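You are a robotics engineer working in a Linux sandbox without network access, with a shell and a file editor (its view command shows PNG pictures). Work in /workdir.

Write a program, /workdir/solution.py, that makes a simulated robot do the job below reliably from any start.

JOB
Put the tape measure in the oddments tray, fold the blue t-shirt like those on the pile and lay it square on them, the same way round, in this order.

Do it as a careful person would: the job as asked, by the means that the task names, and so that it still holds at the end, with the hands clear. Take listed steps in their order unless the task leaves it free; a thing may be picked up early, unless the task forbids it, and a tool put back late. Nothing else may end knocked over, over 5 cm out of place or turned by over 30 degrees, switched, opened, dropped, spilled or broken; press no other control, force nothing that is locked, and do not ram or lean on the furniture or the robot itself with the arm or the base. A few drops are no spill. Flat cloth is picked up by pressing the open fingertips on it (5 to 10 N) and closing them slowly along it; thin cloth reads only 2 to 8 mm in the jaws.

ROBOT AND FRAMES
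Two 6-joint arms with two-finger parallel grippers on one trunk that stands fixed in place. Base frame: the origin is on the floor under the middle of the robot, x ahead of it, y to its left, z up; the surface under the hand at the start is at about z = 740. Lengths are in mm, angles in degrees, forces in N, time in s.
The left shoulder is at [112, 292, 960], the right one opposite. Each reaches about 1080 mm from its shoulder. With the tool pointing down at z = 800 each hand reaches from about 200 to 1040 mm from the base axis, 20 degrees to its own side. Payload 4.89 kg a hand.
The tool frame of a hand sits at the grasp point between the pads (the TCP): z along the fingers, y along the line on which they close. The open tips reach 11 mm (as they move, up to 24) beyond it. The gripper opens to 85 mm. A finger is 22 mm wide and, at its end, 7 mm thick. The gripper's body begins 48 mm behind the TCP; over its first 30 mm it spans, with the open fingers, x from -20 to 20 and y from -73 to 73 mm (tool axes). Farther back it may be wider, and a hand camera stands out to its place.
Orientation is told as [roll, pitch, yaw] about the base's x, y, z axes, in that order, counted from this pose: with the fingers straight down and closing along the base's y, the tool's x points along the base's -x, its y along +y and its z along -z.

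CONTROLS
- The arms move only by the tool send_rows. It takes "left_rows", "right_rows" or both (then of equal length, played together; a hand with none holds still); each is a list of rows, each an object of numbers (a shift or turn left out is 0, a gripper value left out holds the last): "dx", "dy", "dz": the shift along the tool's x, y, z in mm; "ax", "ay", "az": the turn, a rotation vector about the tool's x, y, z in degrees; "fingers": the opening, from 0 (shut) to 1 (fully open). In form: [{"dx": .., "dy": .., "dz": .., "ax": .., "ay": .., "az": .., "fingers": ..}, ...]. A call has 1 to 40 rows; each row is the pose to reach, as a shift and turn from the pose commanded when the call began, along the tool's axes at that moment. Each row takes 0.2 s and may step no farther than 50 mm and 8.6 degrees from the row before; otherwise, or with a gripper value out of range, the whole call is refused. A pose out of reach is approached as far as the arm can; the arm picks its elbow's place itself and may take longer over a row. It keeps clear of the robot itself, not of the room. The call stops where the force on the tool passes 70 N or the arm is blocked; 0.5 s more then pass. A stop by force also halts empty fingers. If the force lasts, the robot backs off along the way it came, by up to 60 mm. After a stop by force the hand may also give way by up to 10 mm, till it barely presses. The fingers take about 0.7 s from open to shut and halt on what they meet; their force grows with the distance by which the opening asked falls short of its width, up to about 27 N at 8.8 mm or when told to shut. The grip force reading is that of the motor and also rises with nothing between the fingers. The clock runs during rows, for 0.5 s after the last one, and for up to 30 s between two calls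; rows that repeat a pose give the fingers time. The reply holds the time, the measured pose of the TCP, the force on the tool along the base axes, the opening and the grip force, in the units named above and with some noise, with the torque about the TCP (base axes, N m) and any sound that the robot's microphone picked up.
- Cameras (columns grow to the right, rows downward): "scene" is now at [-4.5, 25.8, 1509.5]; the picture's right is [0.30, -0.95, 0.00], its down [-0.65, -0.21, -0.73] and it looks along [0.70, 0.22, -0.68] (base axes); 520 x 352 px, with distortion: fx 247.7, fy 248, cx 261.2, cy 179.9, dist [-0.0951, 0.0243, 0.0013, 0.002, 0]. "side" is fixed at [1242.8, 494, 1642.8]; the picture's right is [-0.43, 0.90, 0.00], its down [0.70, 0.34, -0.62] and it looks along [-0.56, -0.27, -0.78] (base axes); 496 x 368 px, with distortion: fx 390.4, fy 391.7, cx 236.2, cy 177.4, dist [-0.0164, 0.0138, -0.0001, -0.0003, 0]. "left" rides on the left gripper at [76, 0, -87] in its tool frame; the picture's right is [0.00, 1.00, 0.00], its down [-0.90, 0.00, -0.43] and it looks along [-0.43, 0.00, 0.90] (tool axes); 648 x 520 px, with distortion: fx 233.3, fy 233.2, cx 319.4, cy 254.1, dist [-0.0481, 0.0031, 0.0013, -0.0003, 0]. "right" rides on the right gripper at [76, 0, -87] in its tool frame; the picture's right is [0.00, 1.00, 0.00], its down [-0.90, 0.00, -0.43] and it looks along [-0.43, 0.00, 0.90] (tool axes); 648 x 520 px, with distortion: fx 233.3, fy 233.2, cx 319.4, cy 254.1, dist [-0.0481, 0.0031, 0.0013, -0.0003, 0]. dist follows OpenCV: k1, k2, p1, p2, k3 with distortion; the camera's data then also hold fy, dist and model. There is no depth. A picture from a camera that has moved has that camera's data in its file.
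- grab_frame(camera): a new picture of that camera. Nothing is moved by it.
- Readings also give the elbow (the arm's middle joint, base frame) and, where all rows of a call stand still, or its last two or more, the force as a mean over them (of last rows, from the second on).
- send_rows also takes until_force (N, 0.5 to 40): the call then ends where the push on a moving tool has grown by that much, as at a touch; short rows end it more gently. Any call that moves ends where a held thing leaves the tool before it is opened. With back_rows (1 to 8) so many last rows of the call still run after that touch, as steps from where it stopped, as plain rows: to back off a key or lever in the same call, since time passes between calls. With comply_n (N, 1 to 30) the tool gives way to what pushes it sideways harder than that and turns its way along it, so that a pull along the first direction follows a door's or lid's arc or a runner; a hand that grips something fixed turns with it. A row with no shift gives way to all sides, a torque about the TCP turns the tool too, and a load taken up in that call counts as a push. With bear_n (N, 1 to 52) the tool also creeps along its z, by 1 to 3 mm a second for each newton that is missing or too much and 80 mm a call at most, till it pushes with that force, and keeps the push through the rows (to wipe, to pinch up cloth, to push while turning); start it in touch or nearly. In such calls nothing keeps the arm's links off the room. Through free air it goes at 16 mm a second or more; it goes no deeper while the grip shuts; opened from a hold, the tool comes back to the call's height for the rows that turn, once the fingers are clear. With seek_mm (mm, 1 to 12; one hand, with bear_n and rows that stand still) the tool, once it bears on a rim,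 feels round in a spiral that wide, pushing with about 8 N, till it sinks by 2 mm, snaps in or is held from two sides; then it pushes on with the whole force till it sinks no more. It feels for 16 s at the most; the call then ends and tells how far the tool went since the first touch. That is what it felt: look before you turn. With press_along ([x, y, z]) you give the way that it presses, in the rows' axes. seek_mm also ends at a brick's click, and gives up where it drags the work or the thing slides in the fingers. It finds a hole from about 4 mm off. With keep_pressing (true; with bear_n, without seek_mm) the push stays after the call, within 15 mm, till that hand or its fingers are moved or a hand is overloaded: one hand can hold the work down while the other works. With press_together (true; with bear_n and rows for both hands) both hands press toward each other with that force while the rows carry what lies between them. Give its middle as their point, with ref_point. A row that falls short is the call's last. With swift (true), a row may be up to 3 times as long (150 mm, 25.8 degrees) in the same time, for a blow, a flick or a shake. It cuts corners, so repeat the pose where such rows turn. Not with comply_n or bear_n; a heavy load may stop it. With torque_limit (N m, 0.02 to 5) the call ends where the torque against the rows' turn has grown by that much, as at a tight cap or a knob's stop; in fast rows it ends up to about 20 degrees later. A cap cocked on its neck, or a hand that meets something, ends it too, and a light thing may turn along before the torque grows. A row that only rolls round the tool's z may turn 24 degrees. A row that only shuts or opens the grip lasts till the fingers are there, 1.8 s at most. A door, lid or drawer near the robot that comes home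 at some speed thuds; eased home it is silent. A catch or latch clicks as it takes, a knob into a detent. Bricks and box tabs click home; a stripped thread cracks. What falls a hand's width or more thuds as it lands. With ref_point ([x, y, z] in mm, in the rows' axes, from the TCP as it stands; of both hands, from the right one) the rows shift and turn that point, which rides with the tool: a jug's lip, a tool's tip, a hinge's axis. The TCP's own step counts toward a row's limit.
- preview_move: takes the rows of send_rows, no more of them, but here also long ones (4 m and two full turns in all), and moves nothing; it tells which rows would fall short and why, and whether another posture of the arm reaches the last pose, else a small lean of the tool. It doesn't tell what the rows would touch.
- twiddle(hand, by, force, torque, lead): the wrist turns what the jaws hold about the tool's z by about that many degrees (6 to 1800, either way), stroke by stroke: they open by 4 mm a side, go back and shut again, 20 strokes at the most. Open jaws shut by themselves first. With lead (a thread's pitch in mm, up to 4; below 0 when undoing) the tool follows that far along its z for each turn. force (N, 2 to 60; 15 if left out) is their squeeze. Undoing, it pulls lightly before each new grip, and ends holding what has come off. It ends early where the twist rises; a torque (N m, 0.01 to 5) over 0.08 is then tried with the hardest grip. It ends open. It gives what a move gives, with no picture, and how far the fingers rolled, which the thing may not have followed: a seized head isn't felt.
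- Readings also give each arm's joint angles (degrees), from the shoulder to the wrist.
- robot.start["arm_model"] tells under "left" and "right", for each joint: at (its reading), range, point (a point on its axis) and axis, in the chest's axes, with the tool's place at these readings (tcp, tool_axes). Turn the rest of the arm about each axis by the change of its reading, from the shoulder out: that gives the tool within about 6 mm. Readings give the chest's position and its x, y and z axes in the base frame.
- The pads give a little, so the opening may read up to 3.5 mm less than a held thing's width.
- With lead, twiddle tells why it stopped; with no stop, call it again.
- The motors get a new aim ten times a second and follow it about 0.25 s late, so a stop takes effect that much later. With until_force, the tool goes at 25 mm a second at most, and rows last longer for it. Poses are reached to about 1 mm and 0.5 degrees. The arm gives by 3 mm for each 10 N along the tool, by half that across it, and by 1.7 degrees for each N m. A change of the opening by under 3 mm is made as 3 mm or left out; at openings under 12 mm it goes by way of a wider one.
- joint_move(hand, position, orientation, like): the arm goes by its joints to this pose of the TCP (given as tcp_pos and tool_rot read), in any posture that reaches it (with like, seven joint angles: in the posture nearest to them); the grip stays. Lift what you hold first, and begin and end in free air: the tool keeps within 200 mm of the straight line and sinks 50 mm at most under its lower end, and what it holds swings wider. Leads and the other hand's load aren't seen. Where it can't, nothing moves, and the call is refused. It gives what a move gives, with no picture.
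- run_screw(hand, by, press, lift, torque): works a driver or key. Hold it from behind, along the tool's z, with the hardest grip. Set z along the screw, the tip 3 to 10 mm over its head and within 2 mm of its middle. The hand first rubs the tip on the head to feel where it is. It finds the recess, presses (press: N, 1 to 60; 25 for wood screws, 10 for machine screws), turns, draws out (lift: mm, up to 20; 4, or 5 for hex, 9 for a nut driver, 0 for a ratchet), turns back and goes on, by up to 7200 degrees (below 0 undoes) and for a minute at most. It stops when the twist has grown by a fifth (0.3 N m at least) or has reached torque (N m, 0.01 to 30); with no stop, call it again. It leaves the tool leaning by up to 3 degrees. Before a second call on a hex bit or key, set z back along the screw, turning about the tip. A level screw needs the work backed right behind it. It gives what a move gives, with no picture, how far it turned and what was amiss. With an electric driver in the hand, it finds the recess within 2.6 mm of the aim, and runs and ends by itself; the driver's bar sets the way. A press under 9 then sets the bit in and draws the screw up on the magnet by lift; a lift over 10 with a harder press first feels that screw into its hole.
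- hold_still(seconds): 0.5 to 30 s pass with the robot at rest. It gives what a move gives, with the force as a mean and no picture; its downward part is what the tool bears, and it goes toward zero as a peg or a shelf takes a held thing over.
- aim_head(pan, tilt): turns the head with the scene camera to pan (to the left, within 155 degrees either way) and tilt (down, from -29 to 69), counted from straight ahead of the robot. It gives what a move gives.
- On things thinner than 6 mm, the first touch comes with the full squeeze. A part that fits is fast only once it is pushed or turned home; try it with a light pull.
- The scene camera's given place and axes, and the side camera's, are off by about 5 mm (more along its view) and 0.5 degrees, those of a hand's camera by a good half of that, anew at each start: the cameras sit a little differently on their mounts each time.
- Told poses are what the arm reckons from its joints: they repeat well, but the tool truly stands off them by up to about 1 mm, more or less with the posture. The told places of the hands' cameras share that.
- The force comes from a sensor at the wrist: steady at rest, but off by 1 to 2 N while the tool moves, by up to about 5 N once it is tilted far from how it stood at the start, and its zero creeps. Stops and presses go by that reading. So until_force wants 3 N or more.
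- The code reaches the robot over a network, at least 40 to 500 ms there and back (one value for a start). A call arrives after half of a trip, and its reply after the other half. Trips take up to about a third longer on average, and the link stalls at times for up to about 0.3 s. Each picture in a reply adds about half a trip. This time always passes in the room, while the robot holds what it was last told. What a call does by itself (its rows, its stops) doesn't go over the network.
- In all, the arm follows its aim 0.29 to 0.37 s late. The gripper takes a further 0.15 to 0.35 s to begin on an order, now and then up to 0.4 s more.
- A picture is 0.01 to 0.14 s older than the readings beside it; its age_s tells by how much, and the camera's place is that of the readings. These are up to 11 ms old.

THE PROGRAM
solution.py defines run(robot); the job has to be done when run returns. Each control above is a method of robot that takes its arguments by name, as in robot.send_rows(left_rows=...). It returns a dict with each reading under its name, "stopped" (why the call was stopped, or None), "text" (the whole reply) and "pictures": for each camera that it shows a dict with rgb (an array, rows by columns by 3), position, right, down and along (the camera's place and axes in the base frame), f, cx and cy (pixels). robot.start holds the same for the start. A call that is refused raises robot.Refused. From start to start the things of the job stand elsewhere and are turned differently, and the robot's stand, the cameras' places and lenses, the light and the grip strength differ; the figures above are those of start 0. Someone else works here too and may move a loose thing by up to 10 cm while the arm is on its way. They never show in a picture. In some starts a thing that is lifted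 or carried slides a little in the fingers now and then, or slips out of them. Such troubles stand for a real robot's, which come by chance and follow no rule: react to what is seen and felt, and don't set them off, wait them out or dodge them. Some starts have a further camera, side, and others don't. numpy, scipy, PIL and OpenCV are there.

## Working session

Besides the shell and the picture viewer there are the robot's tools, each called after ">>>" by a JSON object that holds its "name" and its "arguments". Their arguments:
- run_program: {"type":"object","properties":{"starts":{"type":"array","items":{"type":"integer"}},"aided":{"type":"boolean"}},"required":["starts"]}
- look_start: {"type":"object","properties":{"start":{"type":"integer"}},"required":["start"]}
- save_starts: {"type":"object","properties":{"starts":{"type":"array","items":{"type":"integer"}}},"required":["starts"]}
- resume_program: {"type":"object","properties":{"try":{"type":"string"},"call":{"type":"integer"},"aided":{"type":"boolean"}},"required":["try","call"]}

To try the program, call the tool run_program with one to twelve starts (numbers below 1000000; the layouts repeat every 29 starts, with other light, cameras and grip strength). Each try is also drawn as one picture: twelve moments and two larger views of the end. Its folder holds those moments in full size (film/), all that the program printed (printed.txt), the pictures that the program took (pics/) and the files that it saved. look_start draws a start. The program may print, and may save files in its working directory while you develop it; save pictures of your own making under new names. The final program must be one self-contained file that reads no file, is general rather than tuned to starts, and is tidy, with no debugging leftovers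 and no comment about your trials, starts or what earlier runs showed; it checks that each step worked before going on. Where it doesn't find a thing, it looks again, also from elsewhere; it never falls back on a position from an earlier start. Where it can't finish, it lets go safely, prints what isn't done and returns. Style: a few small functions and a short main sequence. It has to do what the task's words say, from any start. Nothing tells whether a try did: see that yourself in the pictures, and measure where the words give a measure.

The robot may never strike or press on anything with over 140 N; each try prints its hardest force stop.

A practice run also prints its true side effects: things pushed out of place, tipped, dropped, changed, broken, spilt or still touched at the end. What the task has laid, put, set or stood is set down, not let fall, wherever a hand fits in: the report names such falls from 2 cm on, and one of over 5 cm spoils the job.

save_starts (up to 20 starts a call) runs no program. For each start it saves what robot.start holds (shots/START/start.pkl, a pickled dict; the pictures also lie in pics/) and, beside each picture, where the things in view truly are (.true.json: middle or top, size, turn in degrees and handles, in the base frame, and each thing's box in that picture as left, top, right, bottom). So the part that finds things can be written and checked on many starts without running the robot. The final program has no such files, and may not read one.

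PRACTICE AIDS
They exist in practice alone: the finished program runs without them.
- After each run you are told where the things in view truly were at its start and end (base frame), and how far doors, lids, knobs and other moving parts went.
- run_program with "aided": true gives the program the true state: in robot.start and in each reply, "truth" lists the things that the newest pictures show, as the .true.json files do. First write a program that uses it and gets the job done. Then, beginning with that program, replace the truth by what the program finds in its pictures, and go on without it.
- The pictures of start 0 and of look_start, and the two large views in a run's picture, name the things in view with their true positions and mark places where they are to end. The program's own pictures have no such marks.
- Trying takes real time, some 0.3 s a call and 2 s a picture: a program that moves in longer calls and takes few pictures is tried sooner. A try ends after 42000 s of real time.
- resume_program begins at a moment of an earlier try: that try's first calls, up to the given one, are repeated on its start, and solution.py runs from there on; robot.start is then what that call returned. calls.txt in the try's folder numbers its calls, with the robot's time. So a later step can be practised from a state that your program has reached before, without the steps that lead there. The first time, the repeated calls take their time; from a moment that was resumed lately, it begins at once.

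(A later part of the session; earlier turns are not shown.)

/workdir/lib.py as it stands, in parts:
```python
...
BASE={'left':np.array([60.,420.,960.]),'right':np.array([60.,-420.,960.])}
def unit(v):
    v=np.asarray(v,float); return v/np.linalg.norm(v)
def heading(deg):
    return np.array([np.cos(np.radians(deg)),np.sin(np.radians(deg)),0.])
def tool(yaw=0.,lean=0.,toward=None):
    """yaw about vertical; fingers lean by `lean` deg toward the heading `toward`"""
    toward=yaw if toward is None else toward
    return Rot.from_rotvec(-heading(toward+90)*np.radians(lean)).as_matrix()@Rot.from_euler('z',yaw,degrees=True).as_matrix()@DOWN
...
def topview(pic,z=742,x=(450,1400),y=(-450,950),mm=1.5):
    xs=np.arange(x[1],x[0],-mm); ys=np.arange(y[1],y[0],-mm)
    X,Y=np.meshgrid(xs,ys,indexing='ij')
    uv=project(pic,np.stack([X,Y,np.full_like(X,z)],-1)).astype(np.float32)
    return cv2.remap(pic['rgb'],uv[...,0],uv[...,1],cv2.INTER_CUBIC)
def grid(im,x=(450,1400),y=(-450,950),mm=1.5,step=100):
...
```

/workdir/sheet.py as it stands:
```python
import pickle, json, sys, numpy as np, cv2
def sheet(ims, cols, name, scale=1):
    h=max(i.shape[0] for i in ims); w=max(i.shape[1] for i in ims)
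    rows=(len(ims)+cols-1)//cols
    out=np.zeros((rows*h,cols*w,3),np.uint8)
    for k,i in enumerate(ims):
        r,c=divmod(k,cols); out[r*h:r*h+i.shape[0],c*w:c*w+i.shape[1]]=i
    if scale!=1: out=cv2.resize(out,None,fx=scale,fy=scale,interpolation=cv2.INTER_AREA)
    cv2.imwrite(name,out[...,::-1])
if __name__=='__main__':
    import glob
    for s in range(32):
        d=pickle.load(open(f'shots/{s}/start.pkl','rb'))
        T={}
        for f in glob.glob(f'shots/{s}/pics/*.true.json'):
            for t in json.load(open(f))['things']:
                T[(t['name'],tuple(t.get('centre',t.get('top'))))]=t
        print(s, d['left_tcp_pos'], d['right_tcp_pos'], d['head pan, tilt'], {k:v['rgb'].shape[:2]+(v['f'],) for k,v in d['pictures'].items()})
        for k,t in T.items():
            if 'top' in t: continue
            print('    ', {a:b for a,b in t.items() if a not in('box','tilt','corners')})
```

View /workdir/v/a.png

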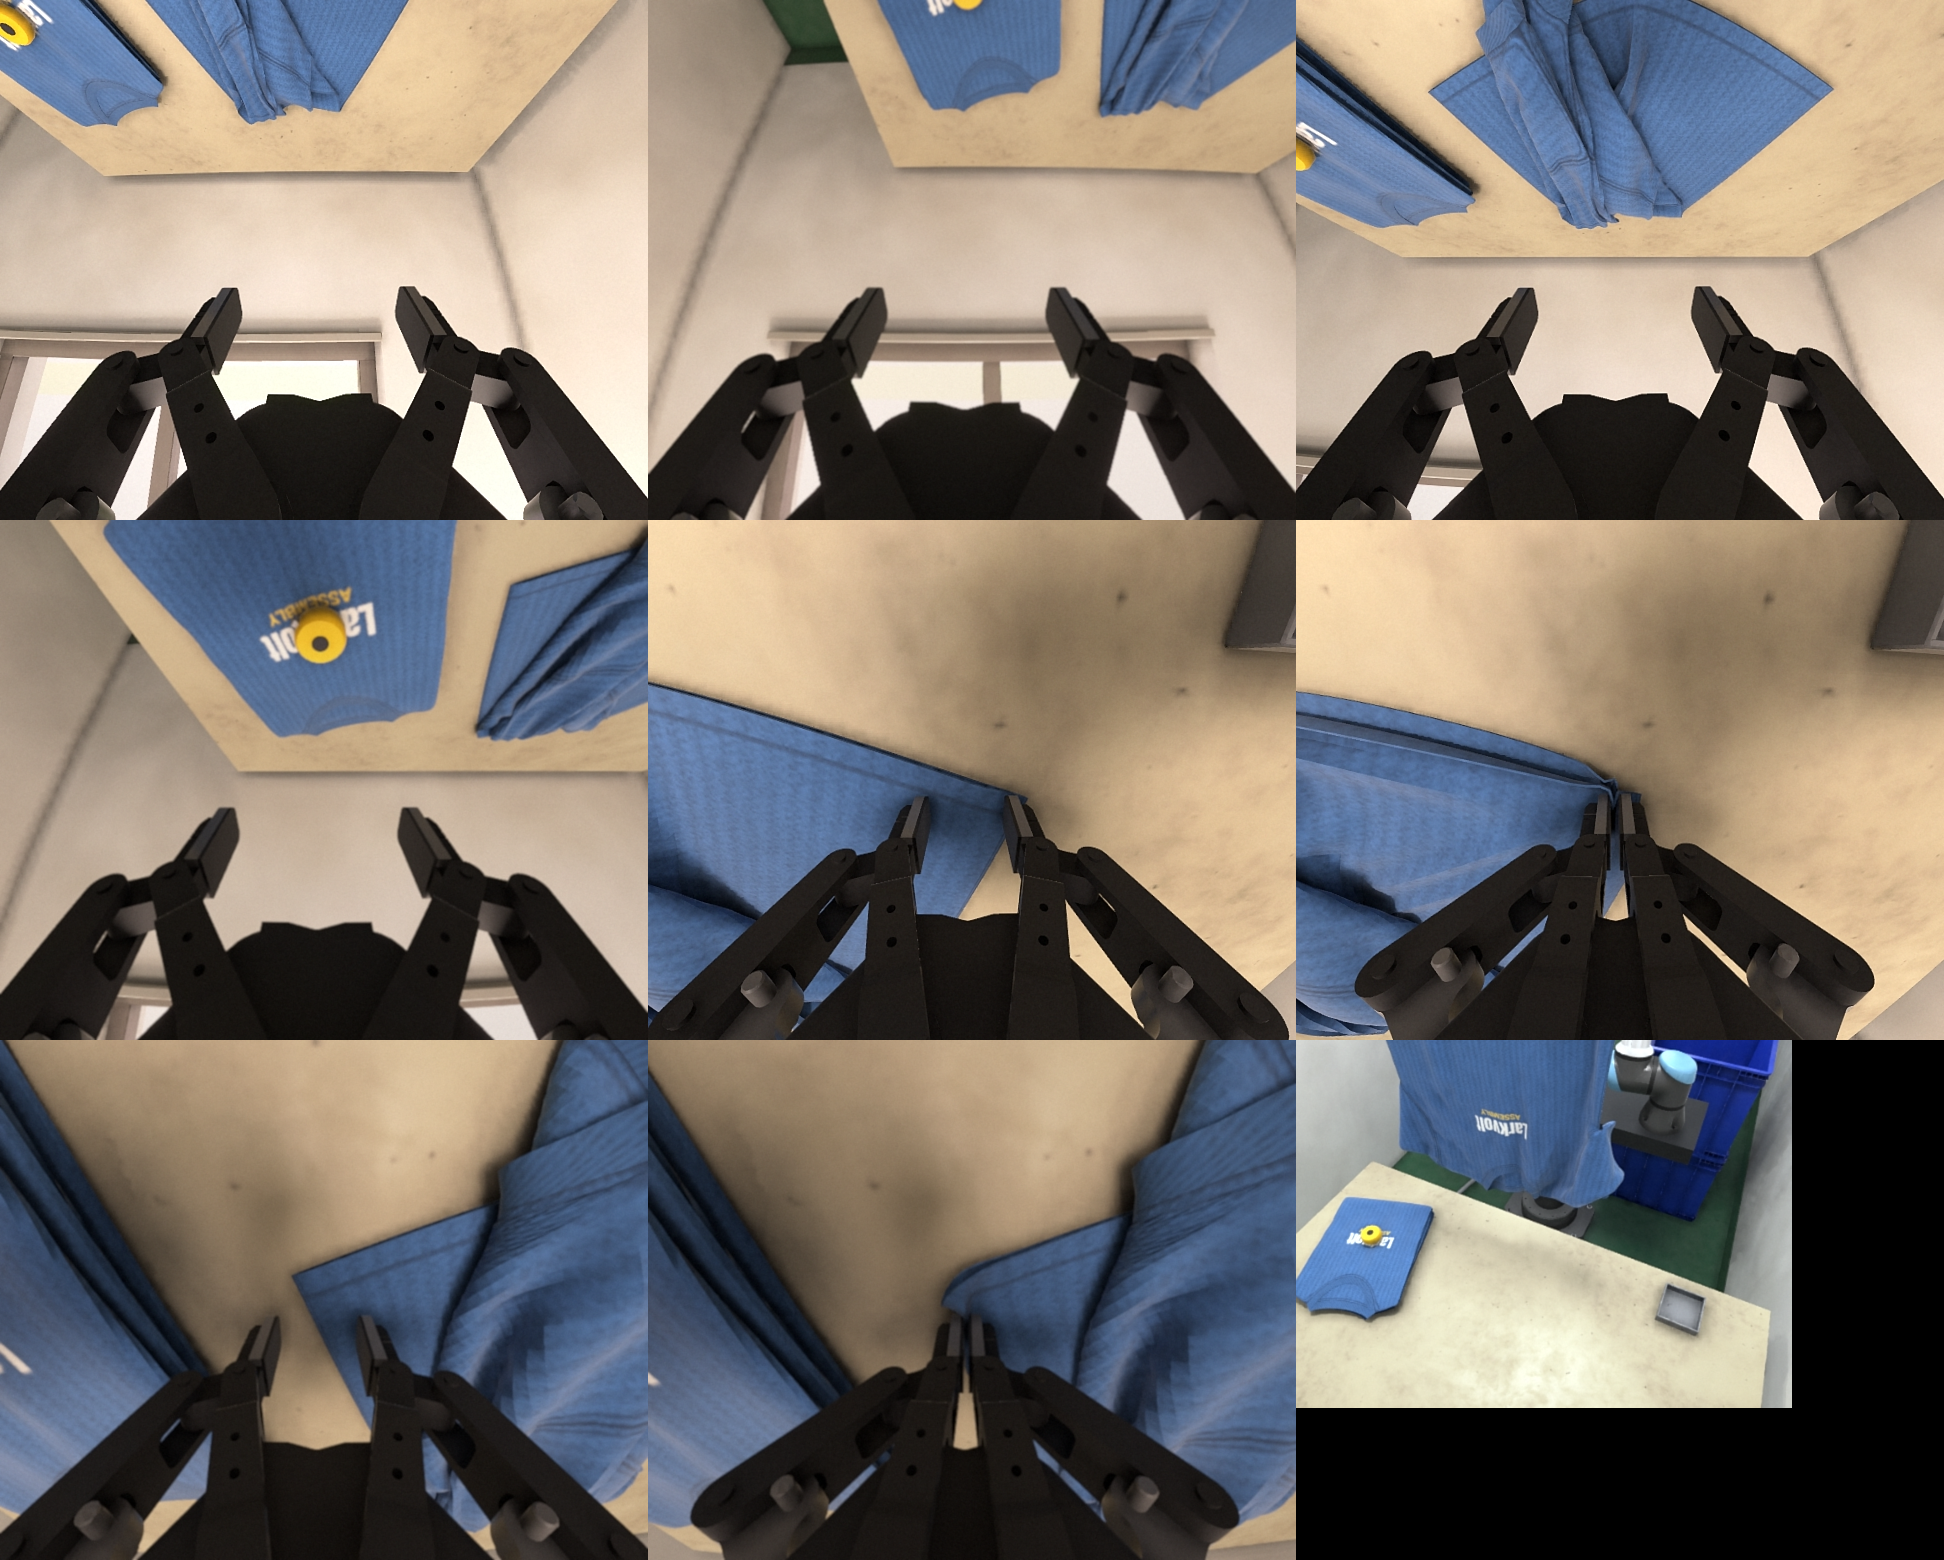

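View /workdir/v/b.png

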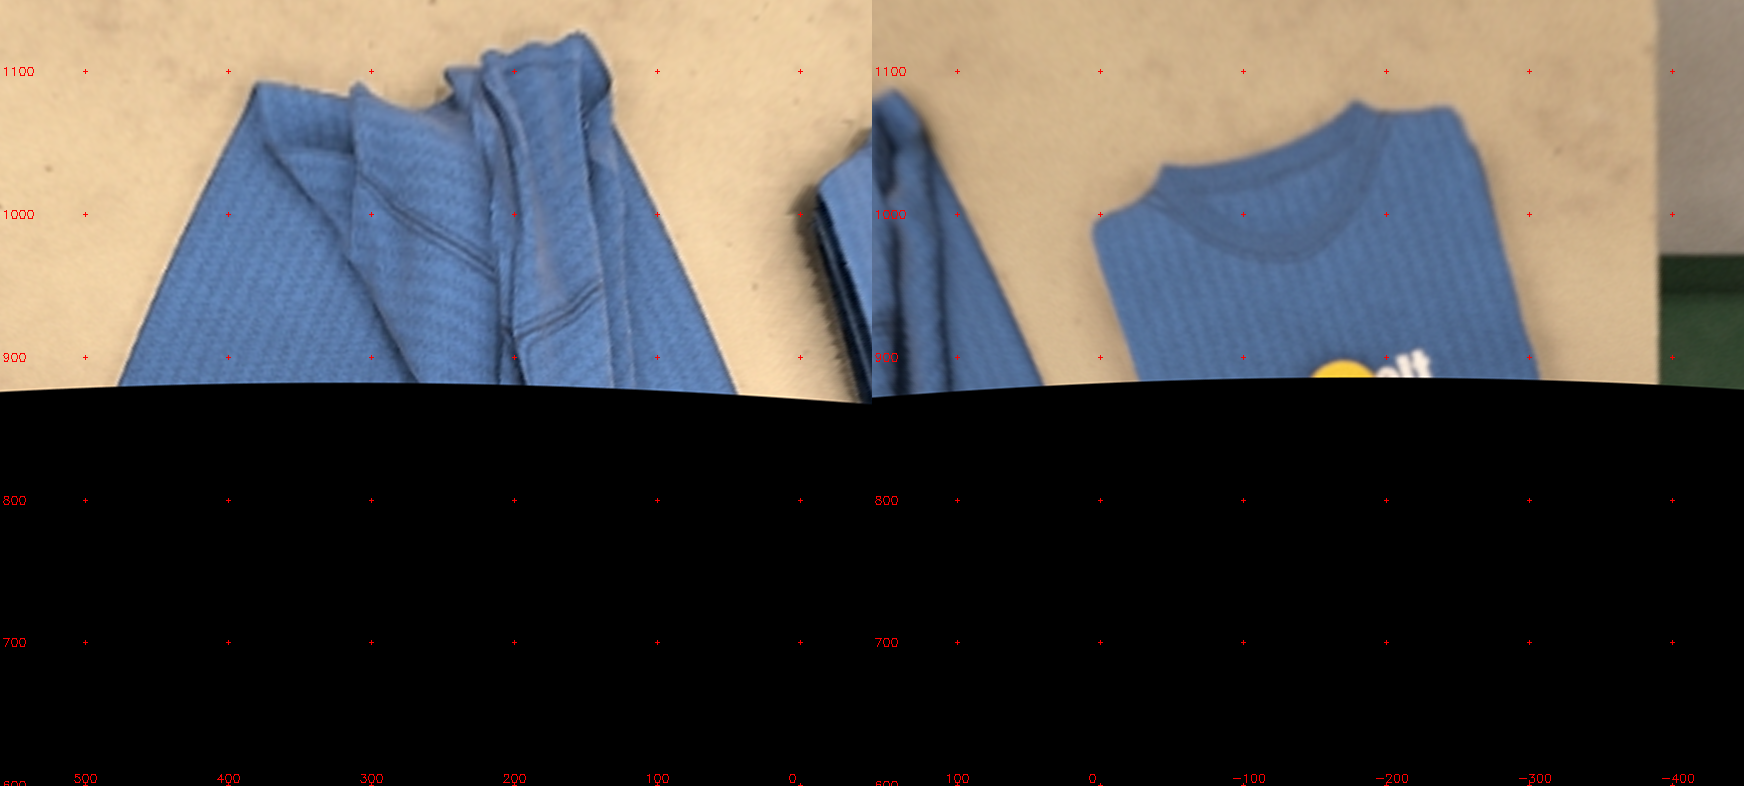

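```bash
cd /workdir; python3 -c "
from sheet import *
from lib import *
L=lambda n: pickle.load(open(f'runs/003_start0/{n}.pkl','rb'))
ims=[cv2.resize(L(n)['rgb'],None,fx=1.8,fy=1.8,interpolation=cv2.INTER_CUBIC) for n in ['d_side','d_scene','e_side','e_scene']]
sheet(ims,2,'v/a.png')
# table outline per start
for s in range(29):
    d=pickle.load(open(f'shots/{s}/start.pkl','rb'))
    tv=topview(d['pictures']['scene'],740,x=(400,1500),y=(-600,1100),mm=5)
    D=globals().setdefault('D',[]); D.append(grid(tv,x=(400,1500),y=(-600,1100),mm=5,step=200))
sheet(D,6,'v/c.png')
"; python3 -c "import numba" ; python3 -c "import torch"; python3 -c "import mujoco"; python3 -c "import matplotlib"; python3 -c "import skimage"; ls $(python3 -c "import site;print(site.getsitepackages()[0])")
```

```text
OpenGL
PIL
__pycache__
absl
absl_py-2.2.2.dist-info
etils
etils-1.12.0.dist-info
fsspec
fsspec-2024.12.0.dist-info
glfw
glfw-2.10.0.dist-info
importlib_resources
importlib_resources-6.4.4.dist-info
mujoco
mujoco-3.10.0.dist-info
mujoco.libs
numpy
numpy-2.3.5.dist-info
numpy.libs
pillow-12.3.0.dist-info
pillow.libs
pyopengl-3.1.10.dist-info
scipy
scipy-1.16.1.dist-info
scipy.libs
typing_extensions-4.15.0.dist-info
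typing_extensions.py
zipp
zipp-3.21.0.dist-infoTraceback (most recent call last):
  File "<string>", line 1, in <module>
    import numba
ModuleNotFoundError: No module named 'numba'
Traceback (most recent call last):
  File "<string>", line 1, in <module>
    import torch
ModuleNotFoundError: No module named 'torch'
Traceback (most recent call last):
  File "<string>", line 1, in <module>
    import matplotlib
ModuleNotFoundError: No module named 'matplotlib'
Traceback (most recent call last):
  File "<string>", line 1, in <module>
    import skimage
ModuleNotFoundError: No module named 'skimage'
```

View /workdir/v/a.png

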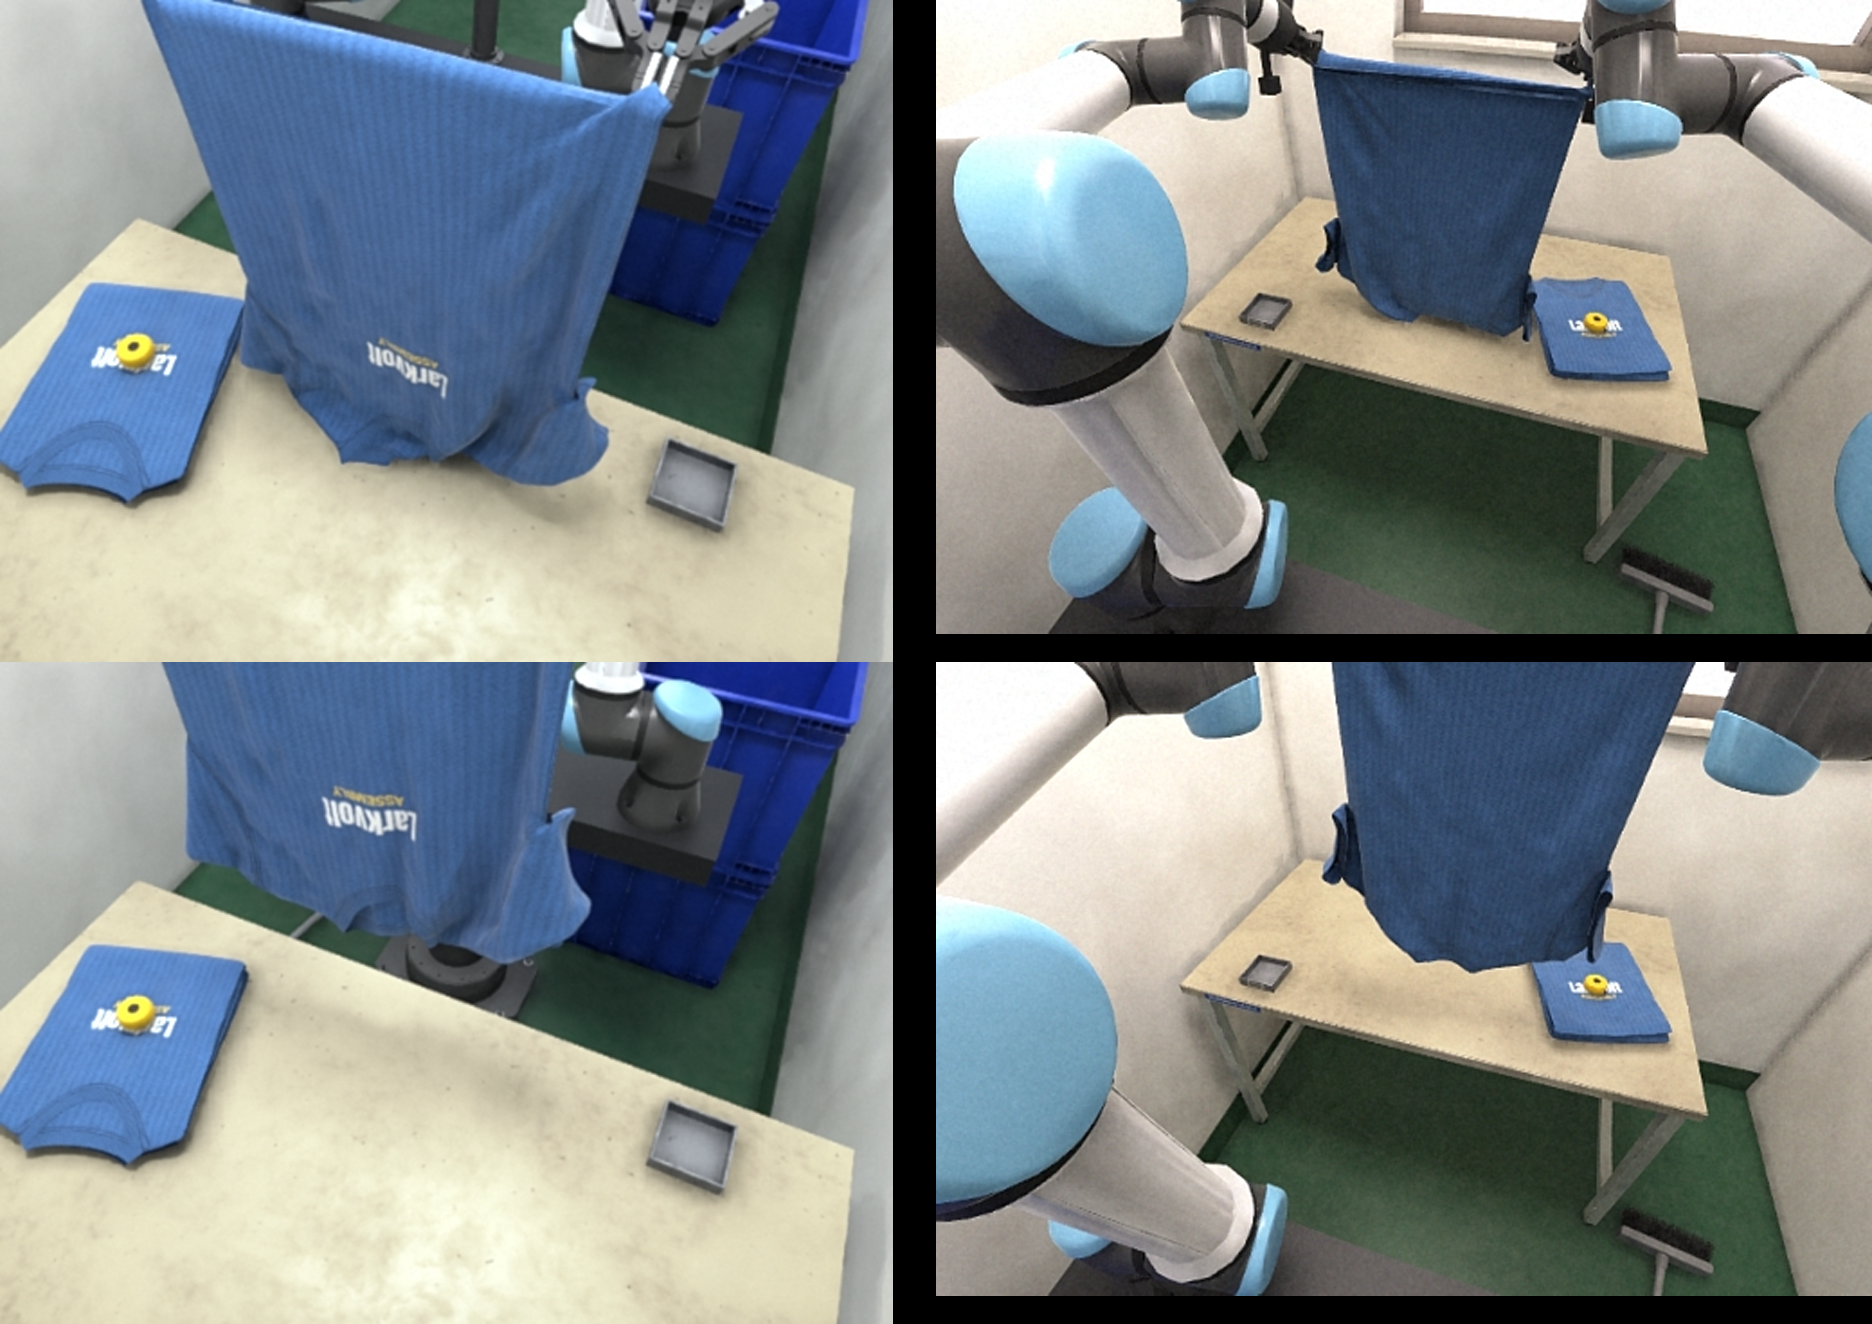

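View /workdir/v/c.png

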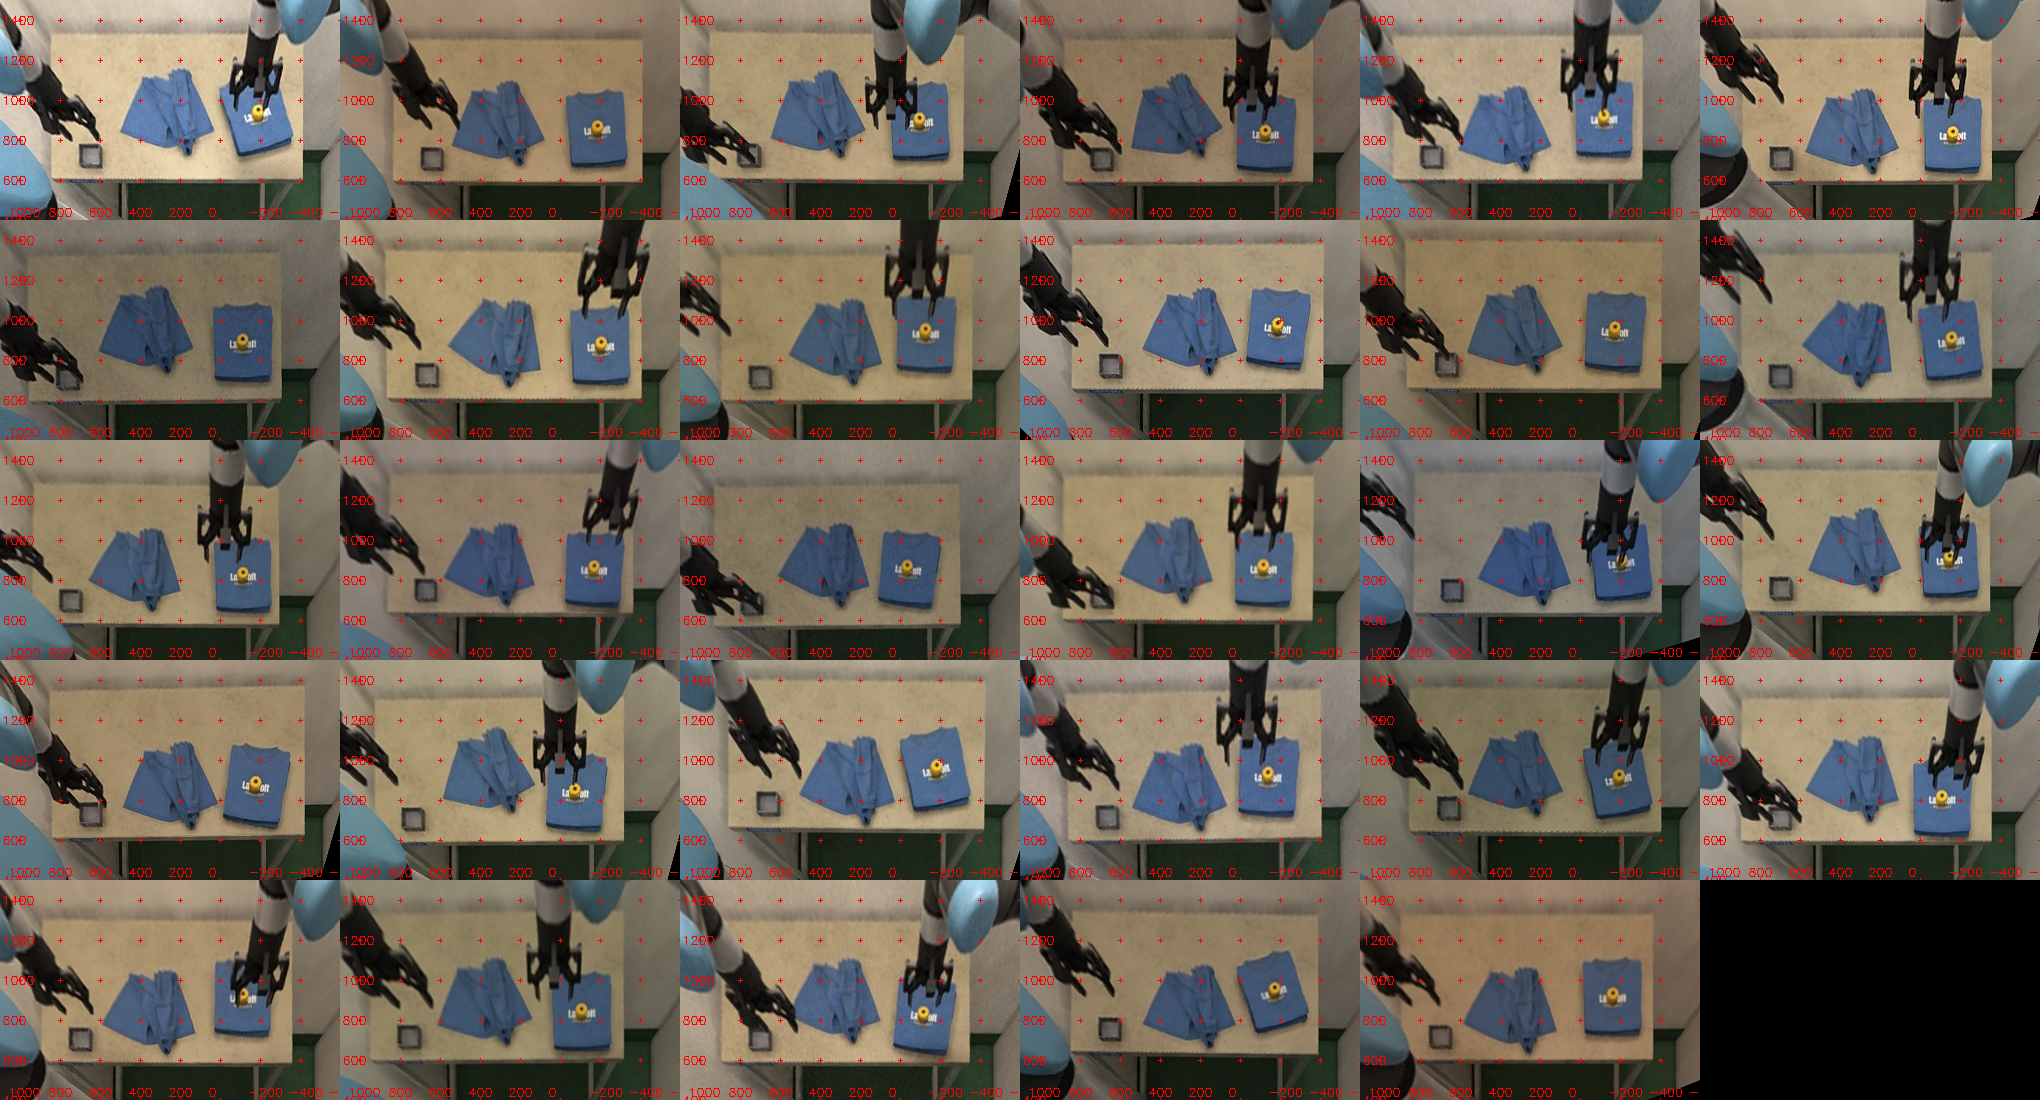

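```bash
cd /workdir; cat >> lib.py <<'E'
def slack(h,p,R):
    """mm by which the arm is short of being stretched straight"""
    W=np.asarray(p,float)-242*R[:,2]-BASE[h]; side=1 if h=='left' else -1
    a=np.arctan2(W[1],W[0])+side*np.arcsin(min(1,134/np.hypot(W[0],W[1])))
    out=np.array([np.cos(a),np.sin(a),0]); n=np.array([-out[1],out[0],0])
    K=W-100*unit(np.cross(R[:,2],n))
    return 816-np.hypot(K@out,K[2])
def leaned(h,p,yaw,toward=None,least=0,most=90,spare=12):
    ls=np.arange(least,most+1,2.); s=np.array([slack(h,p,tool(yaw,l,toward)) for l in ls])
    return tool(yaw,ls[np.argmax(s>=spare)] if (s>=spare).any() else ls[np.argmax(s)],toward)
E
python3 -c "
from sheet import *
from lib import *
print(slack('right',[861.6,51,766],tool(0,1.4)), slack('right',[865,57,792],tool(0,0)), slack('left',[537.8,469.2,999.5],tool(0)), 816-np.linalg.norm(np.array([397.4,549.3,281.3])-[60,420,0]))
L=lambda n: pickle.load(open(f'runs/003_start0/{n}.pkl','rb'))
d=pickle.load(open('shots/0/start.pkl','rb'))
kw=dict(x=(600,1150),y=(-50,560),mm=.8)
sheet([grid(topview(L('b_left'),**kw),step=50,**kw),grid(topview(d['pictures']['left'],**kw),step=50,**kw)],2,'v/b.png')
import glob
for s in range(29):
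    T={}
    for f in glob.glob(f'shots/{s}/pics/*.true.json'):
        for t in json.load(open(f))['things']: T[t['name']+('t' if 'top' in t else '')]=t
    tp=T['tape measure']; yaw=tp['yaw']+52+90; c=np.array(tp['centre'])+40*heading(yaw)
    tr=T['oddments trayt']['top']
    left=c+143*heading(yaw+90)
    print(s,c.round()[:2],yaw,tr[:2],'gap',round(tr[1]-50-left[1]),'L reach',round(np.linalg.norm((c+186*heading(yaw)+130*heading(yaw+90)-BASE['left'])[:2])),'R',round(np.linalg.norm((c+186*heading(yaw)-130*heading(yaw+90)-BASE['right'])[:2])))
"
```

```text
-0.1830697627239033 -13.373755023987087 358.01697948276353 358.0841343652745
0 [ 905. -157.] 18.0 [700.0, 640.0] gap 611 L reach 1058 R 1080
1 [ 852. -163.] 6.0 [700.0, 640.0] gap 611 L reach 1056 R 1001
2 [874. -77.] 5.0 [700.0, 740.0] gap 624 L reach 1048 R 1036
3 [ 829. -109.] 0.0 [700.0, 690.0] gap 606 L reach 1035 R 972
4 [ 890. -103.] 2.0 [700.0, 740.0] gap 650 L reach 1083 R 1039
5 [ 818. -148.] 1.0 [700.0, 690.0] gap 645 L reach 1037 R 957
6 [ 863. -106.] 1.0 [700.0, 740.0] gap 653 L reach 1062 R 1009
7 [ 847. -188.] 3.0 [700.0, 640.0] gap 635 L reach 1073 R 986
8 [ 916. -115.] -1.0 [700.0, 690.0] gap 612 L reach 1121 R 1054
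9 [ 938. -169.] -5.0 [750.0, 640.0] gap 617 L reach 1175 R 1057
10 [ 915. -164.] -2.0 [750.0, 640.0] gap 611 L reach 1143 R 1043
11 [ 869. -138.] 8.0 [700.0, 690.0] gap 637 L reach 1055 R 1027
12 [ 837. -109.] 3.0 [700.0, 740.0] gap 656 L reach 1032 R 988
13 [ 858. -147.] -1.0 [750.0, 690.0] gap 644 L reach 1080 R 992
14 [872. -39.] -6.0 [700.0, 740.0] gap 587 L reach 1069 R 1010
15 [847. -99.] 1.0 [700.0, 690.0] gap 596 L reach 1045 R 994
16 [ 890. -187.] 7.0 [750.0, 640.0] gap 635 L reach 1097 R 1038
17 [ 897. -137.] 5.0 [750.0, 690.0] gap 634 L reach 1091 R 1047
18 [ 832. -159.] -8.0 [700.0, 640.0] gap 607 L reach 1084 R 944
19 [831. -58.] -3.0 [700.0, 740.0] gap 605 L reach 1028 R 976
20 [ 921. -149.] 13.0 [750.0, 640.0] gap 600 L reach 1089 R 1088
21 [ 885. -135.] -2.0 [700.0, 640.0] gap 582 L reach 1103 R 1017
22 [ 901. -172.] 13.0 [750.0, 640.0] gap 623 L reach 1080 R 1064
23 [801. -99.] 1.0 [700.0, 690.0] gap 596 L reach 1002 R 949
24 [ 913. -101.] -1.0 [700.0, 690.0] gap 598 L reach 1113 R 1053
25 [815. -90.] 2.0 [700.0, 740.0] gap 637 L reach 1008 R 968
26 [ 827. -117.] -6.0 [700.0, 690.0] gap 615 L reach 1056 R 951
27 [ 950. -156.] 19.0 [750.0, 640.0] gap 611 L reach 1096 R 1126
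28 [ 895. -143.] 2.0 [700.0, 690.0] gap 640 L reach 1102 R 1037
```

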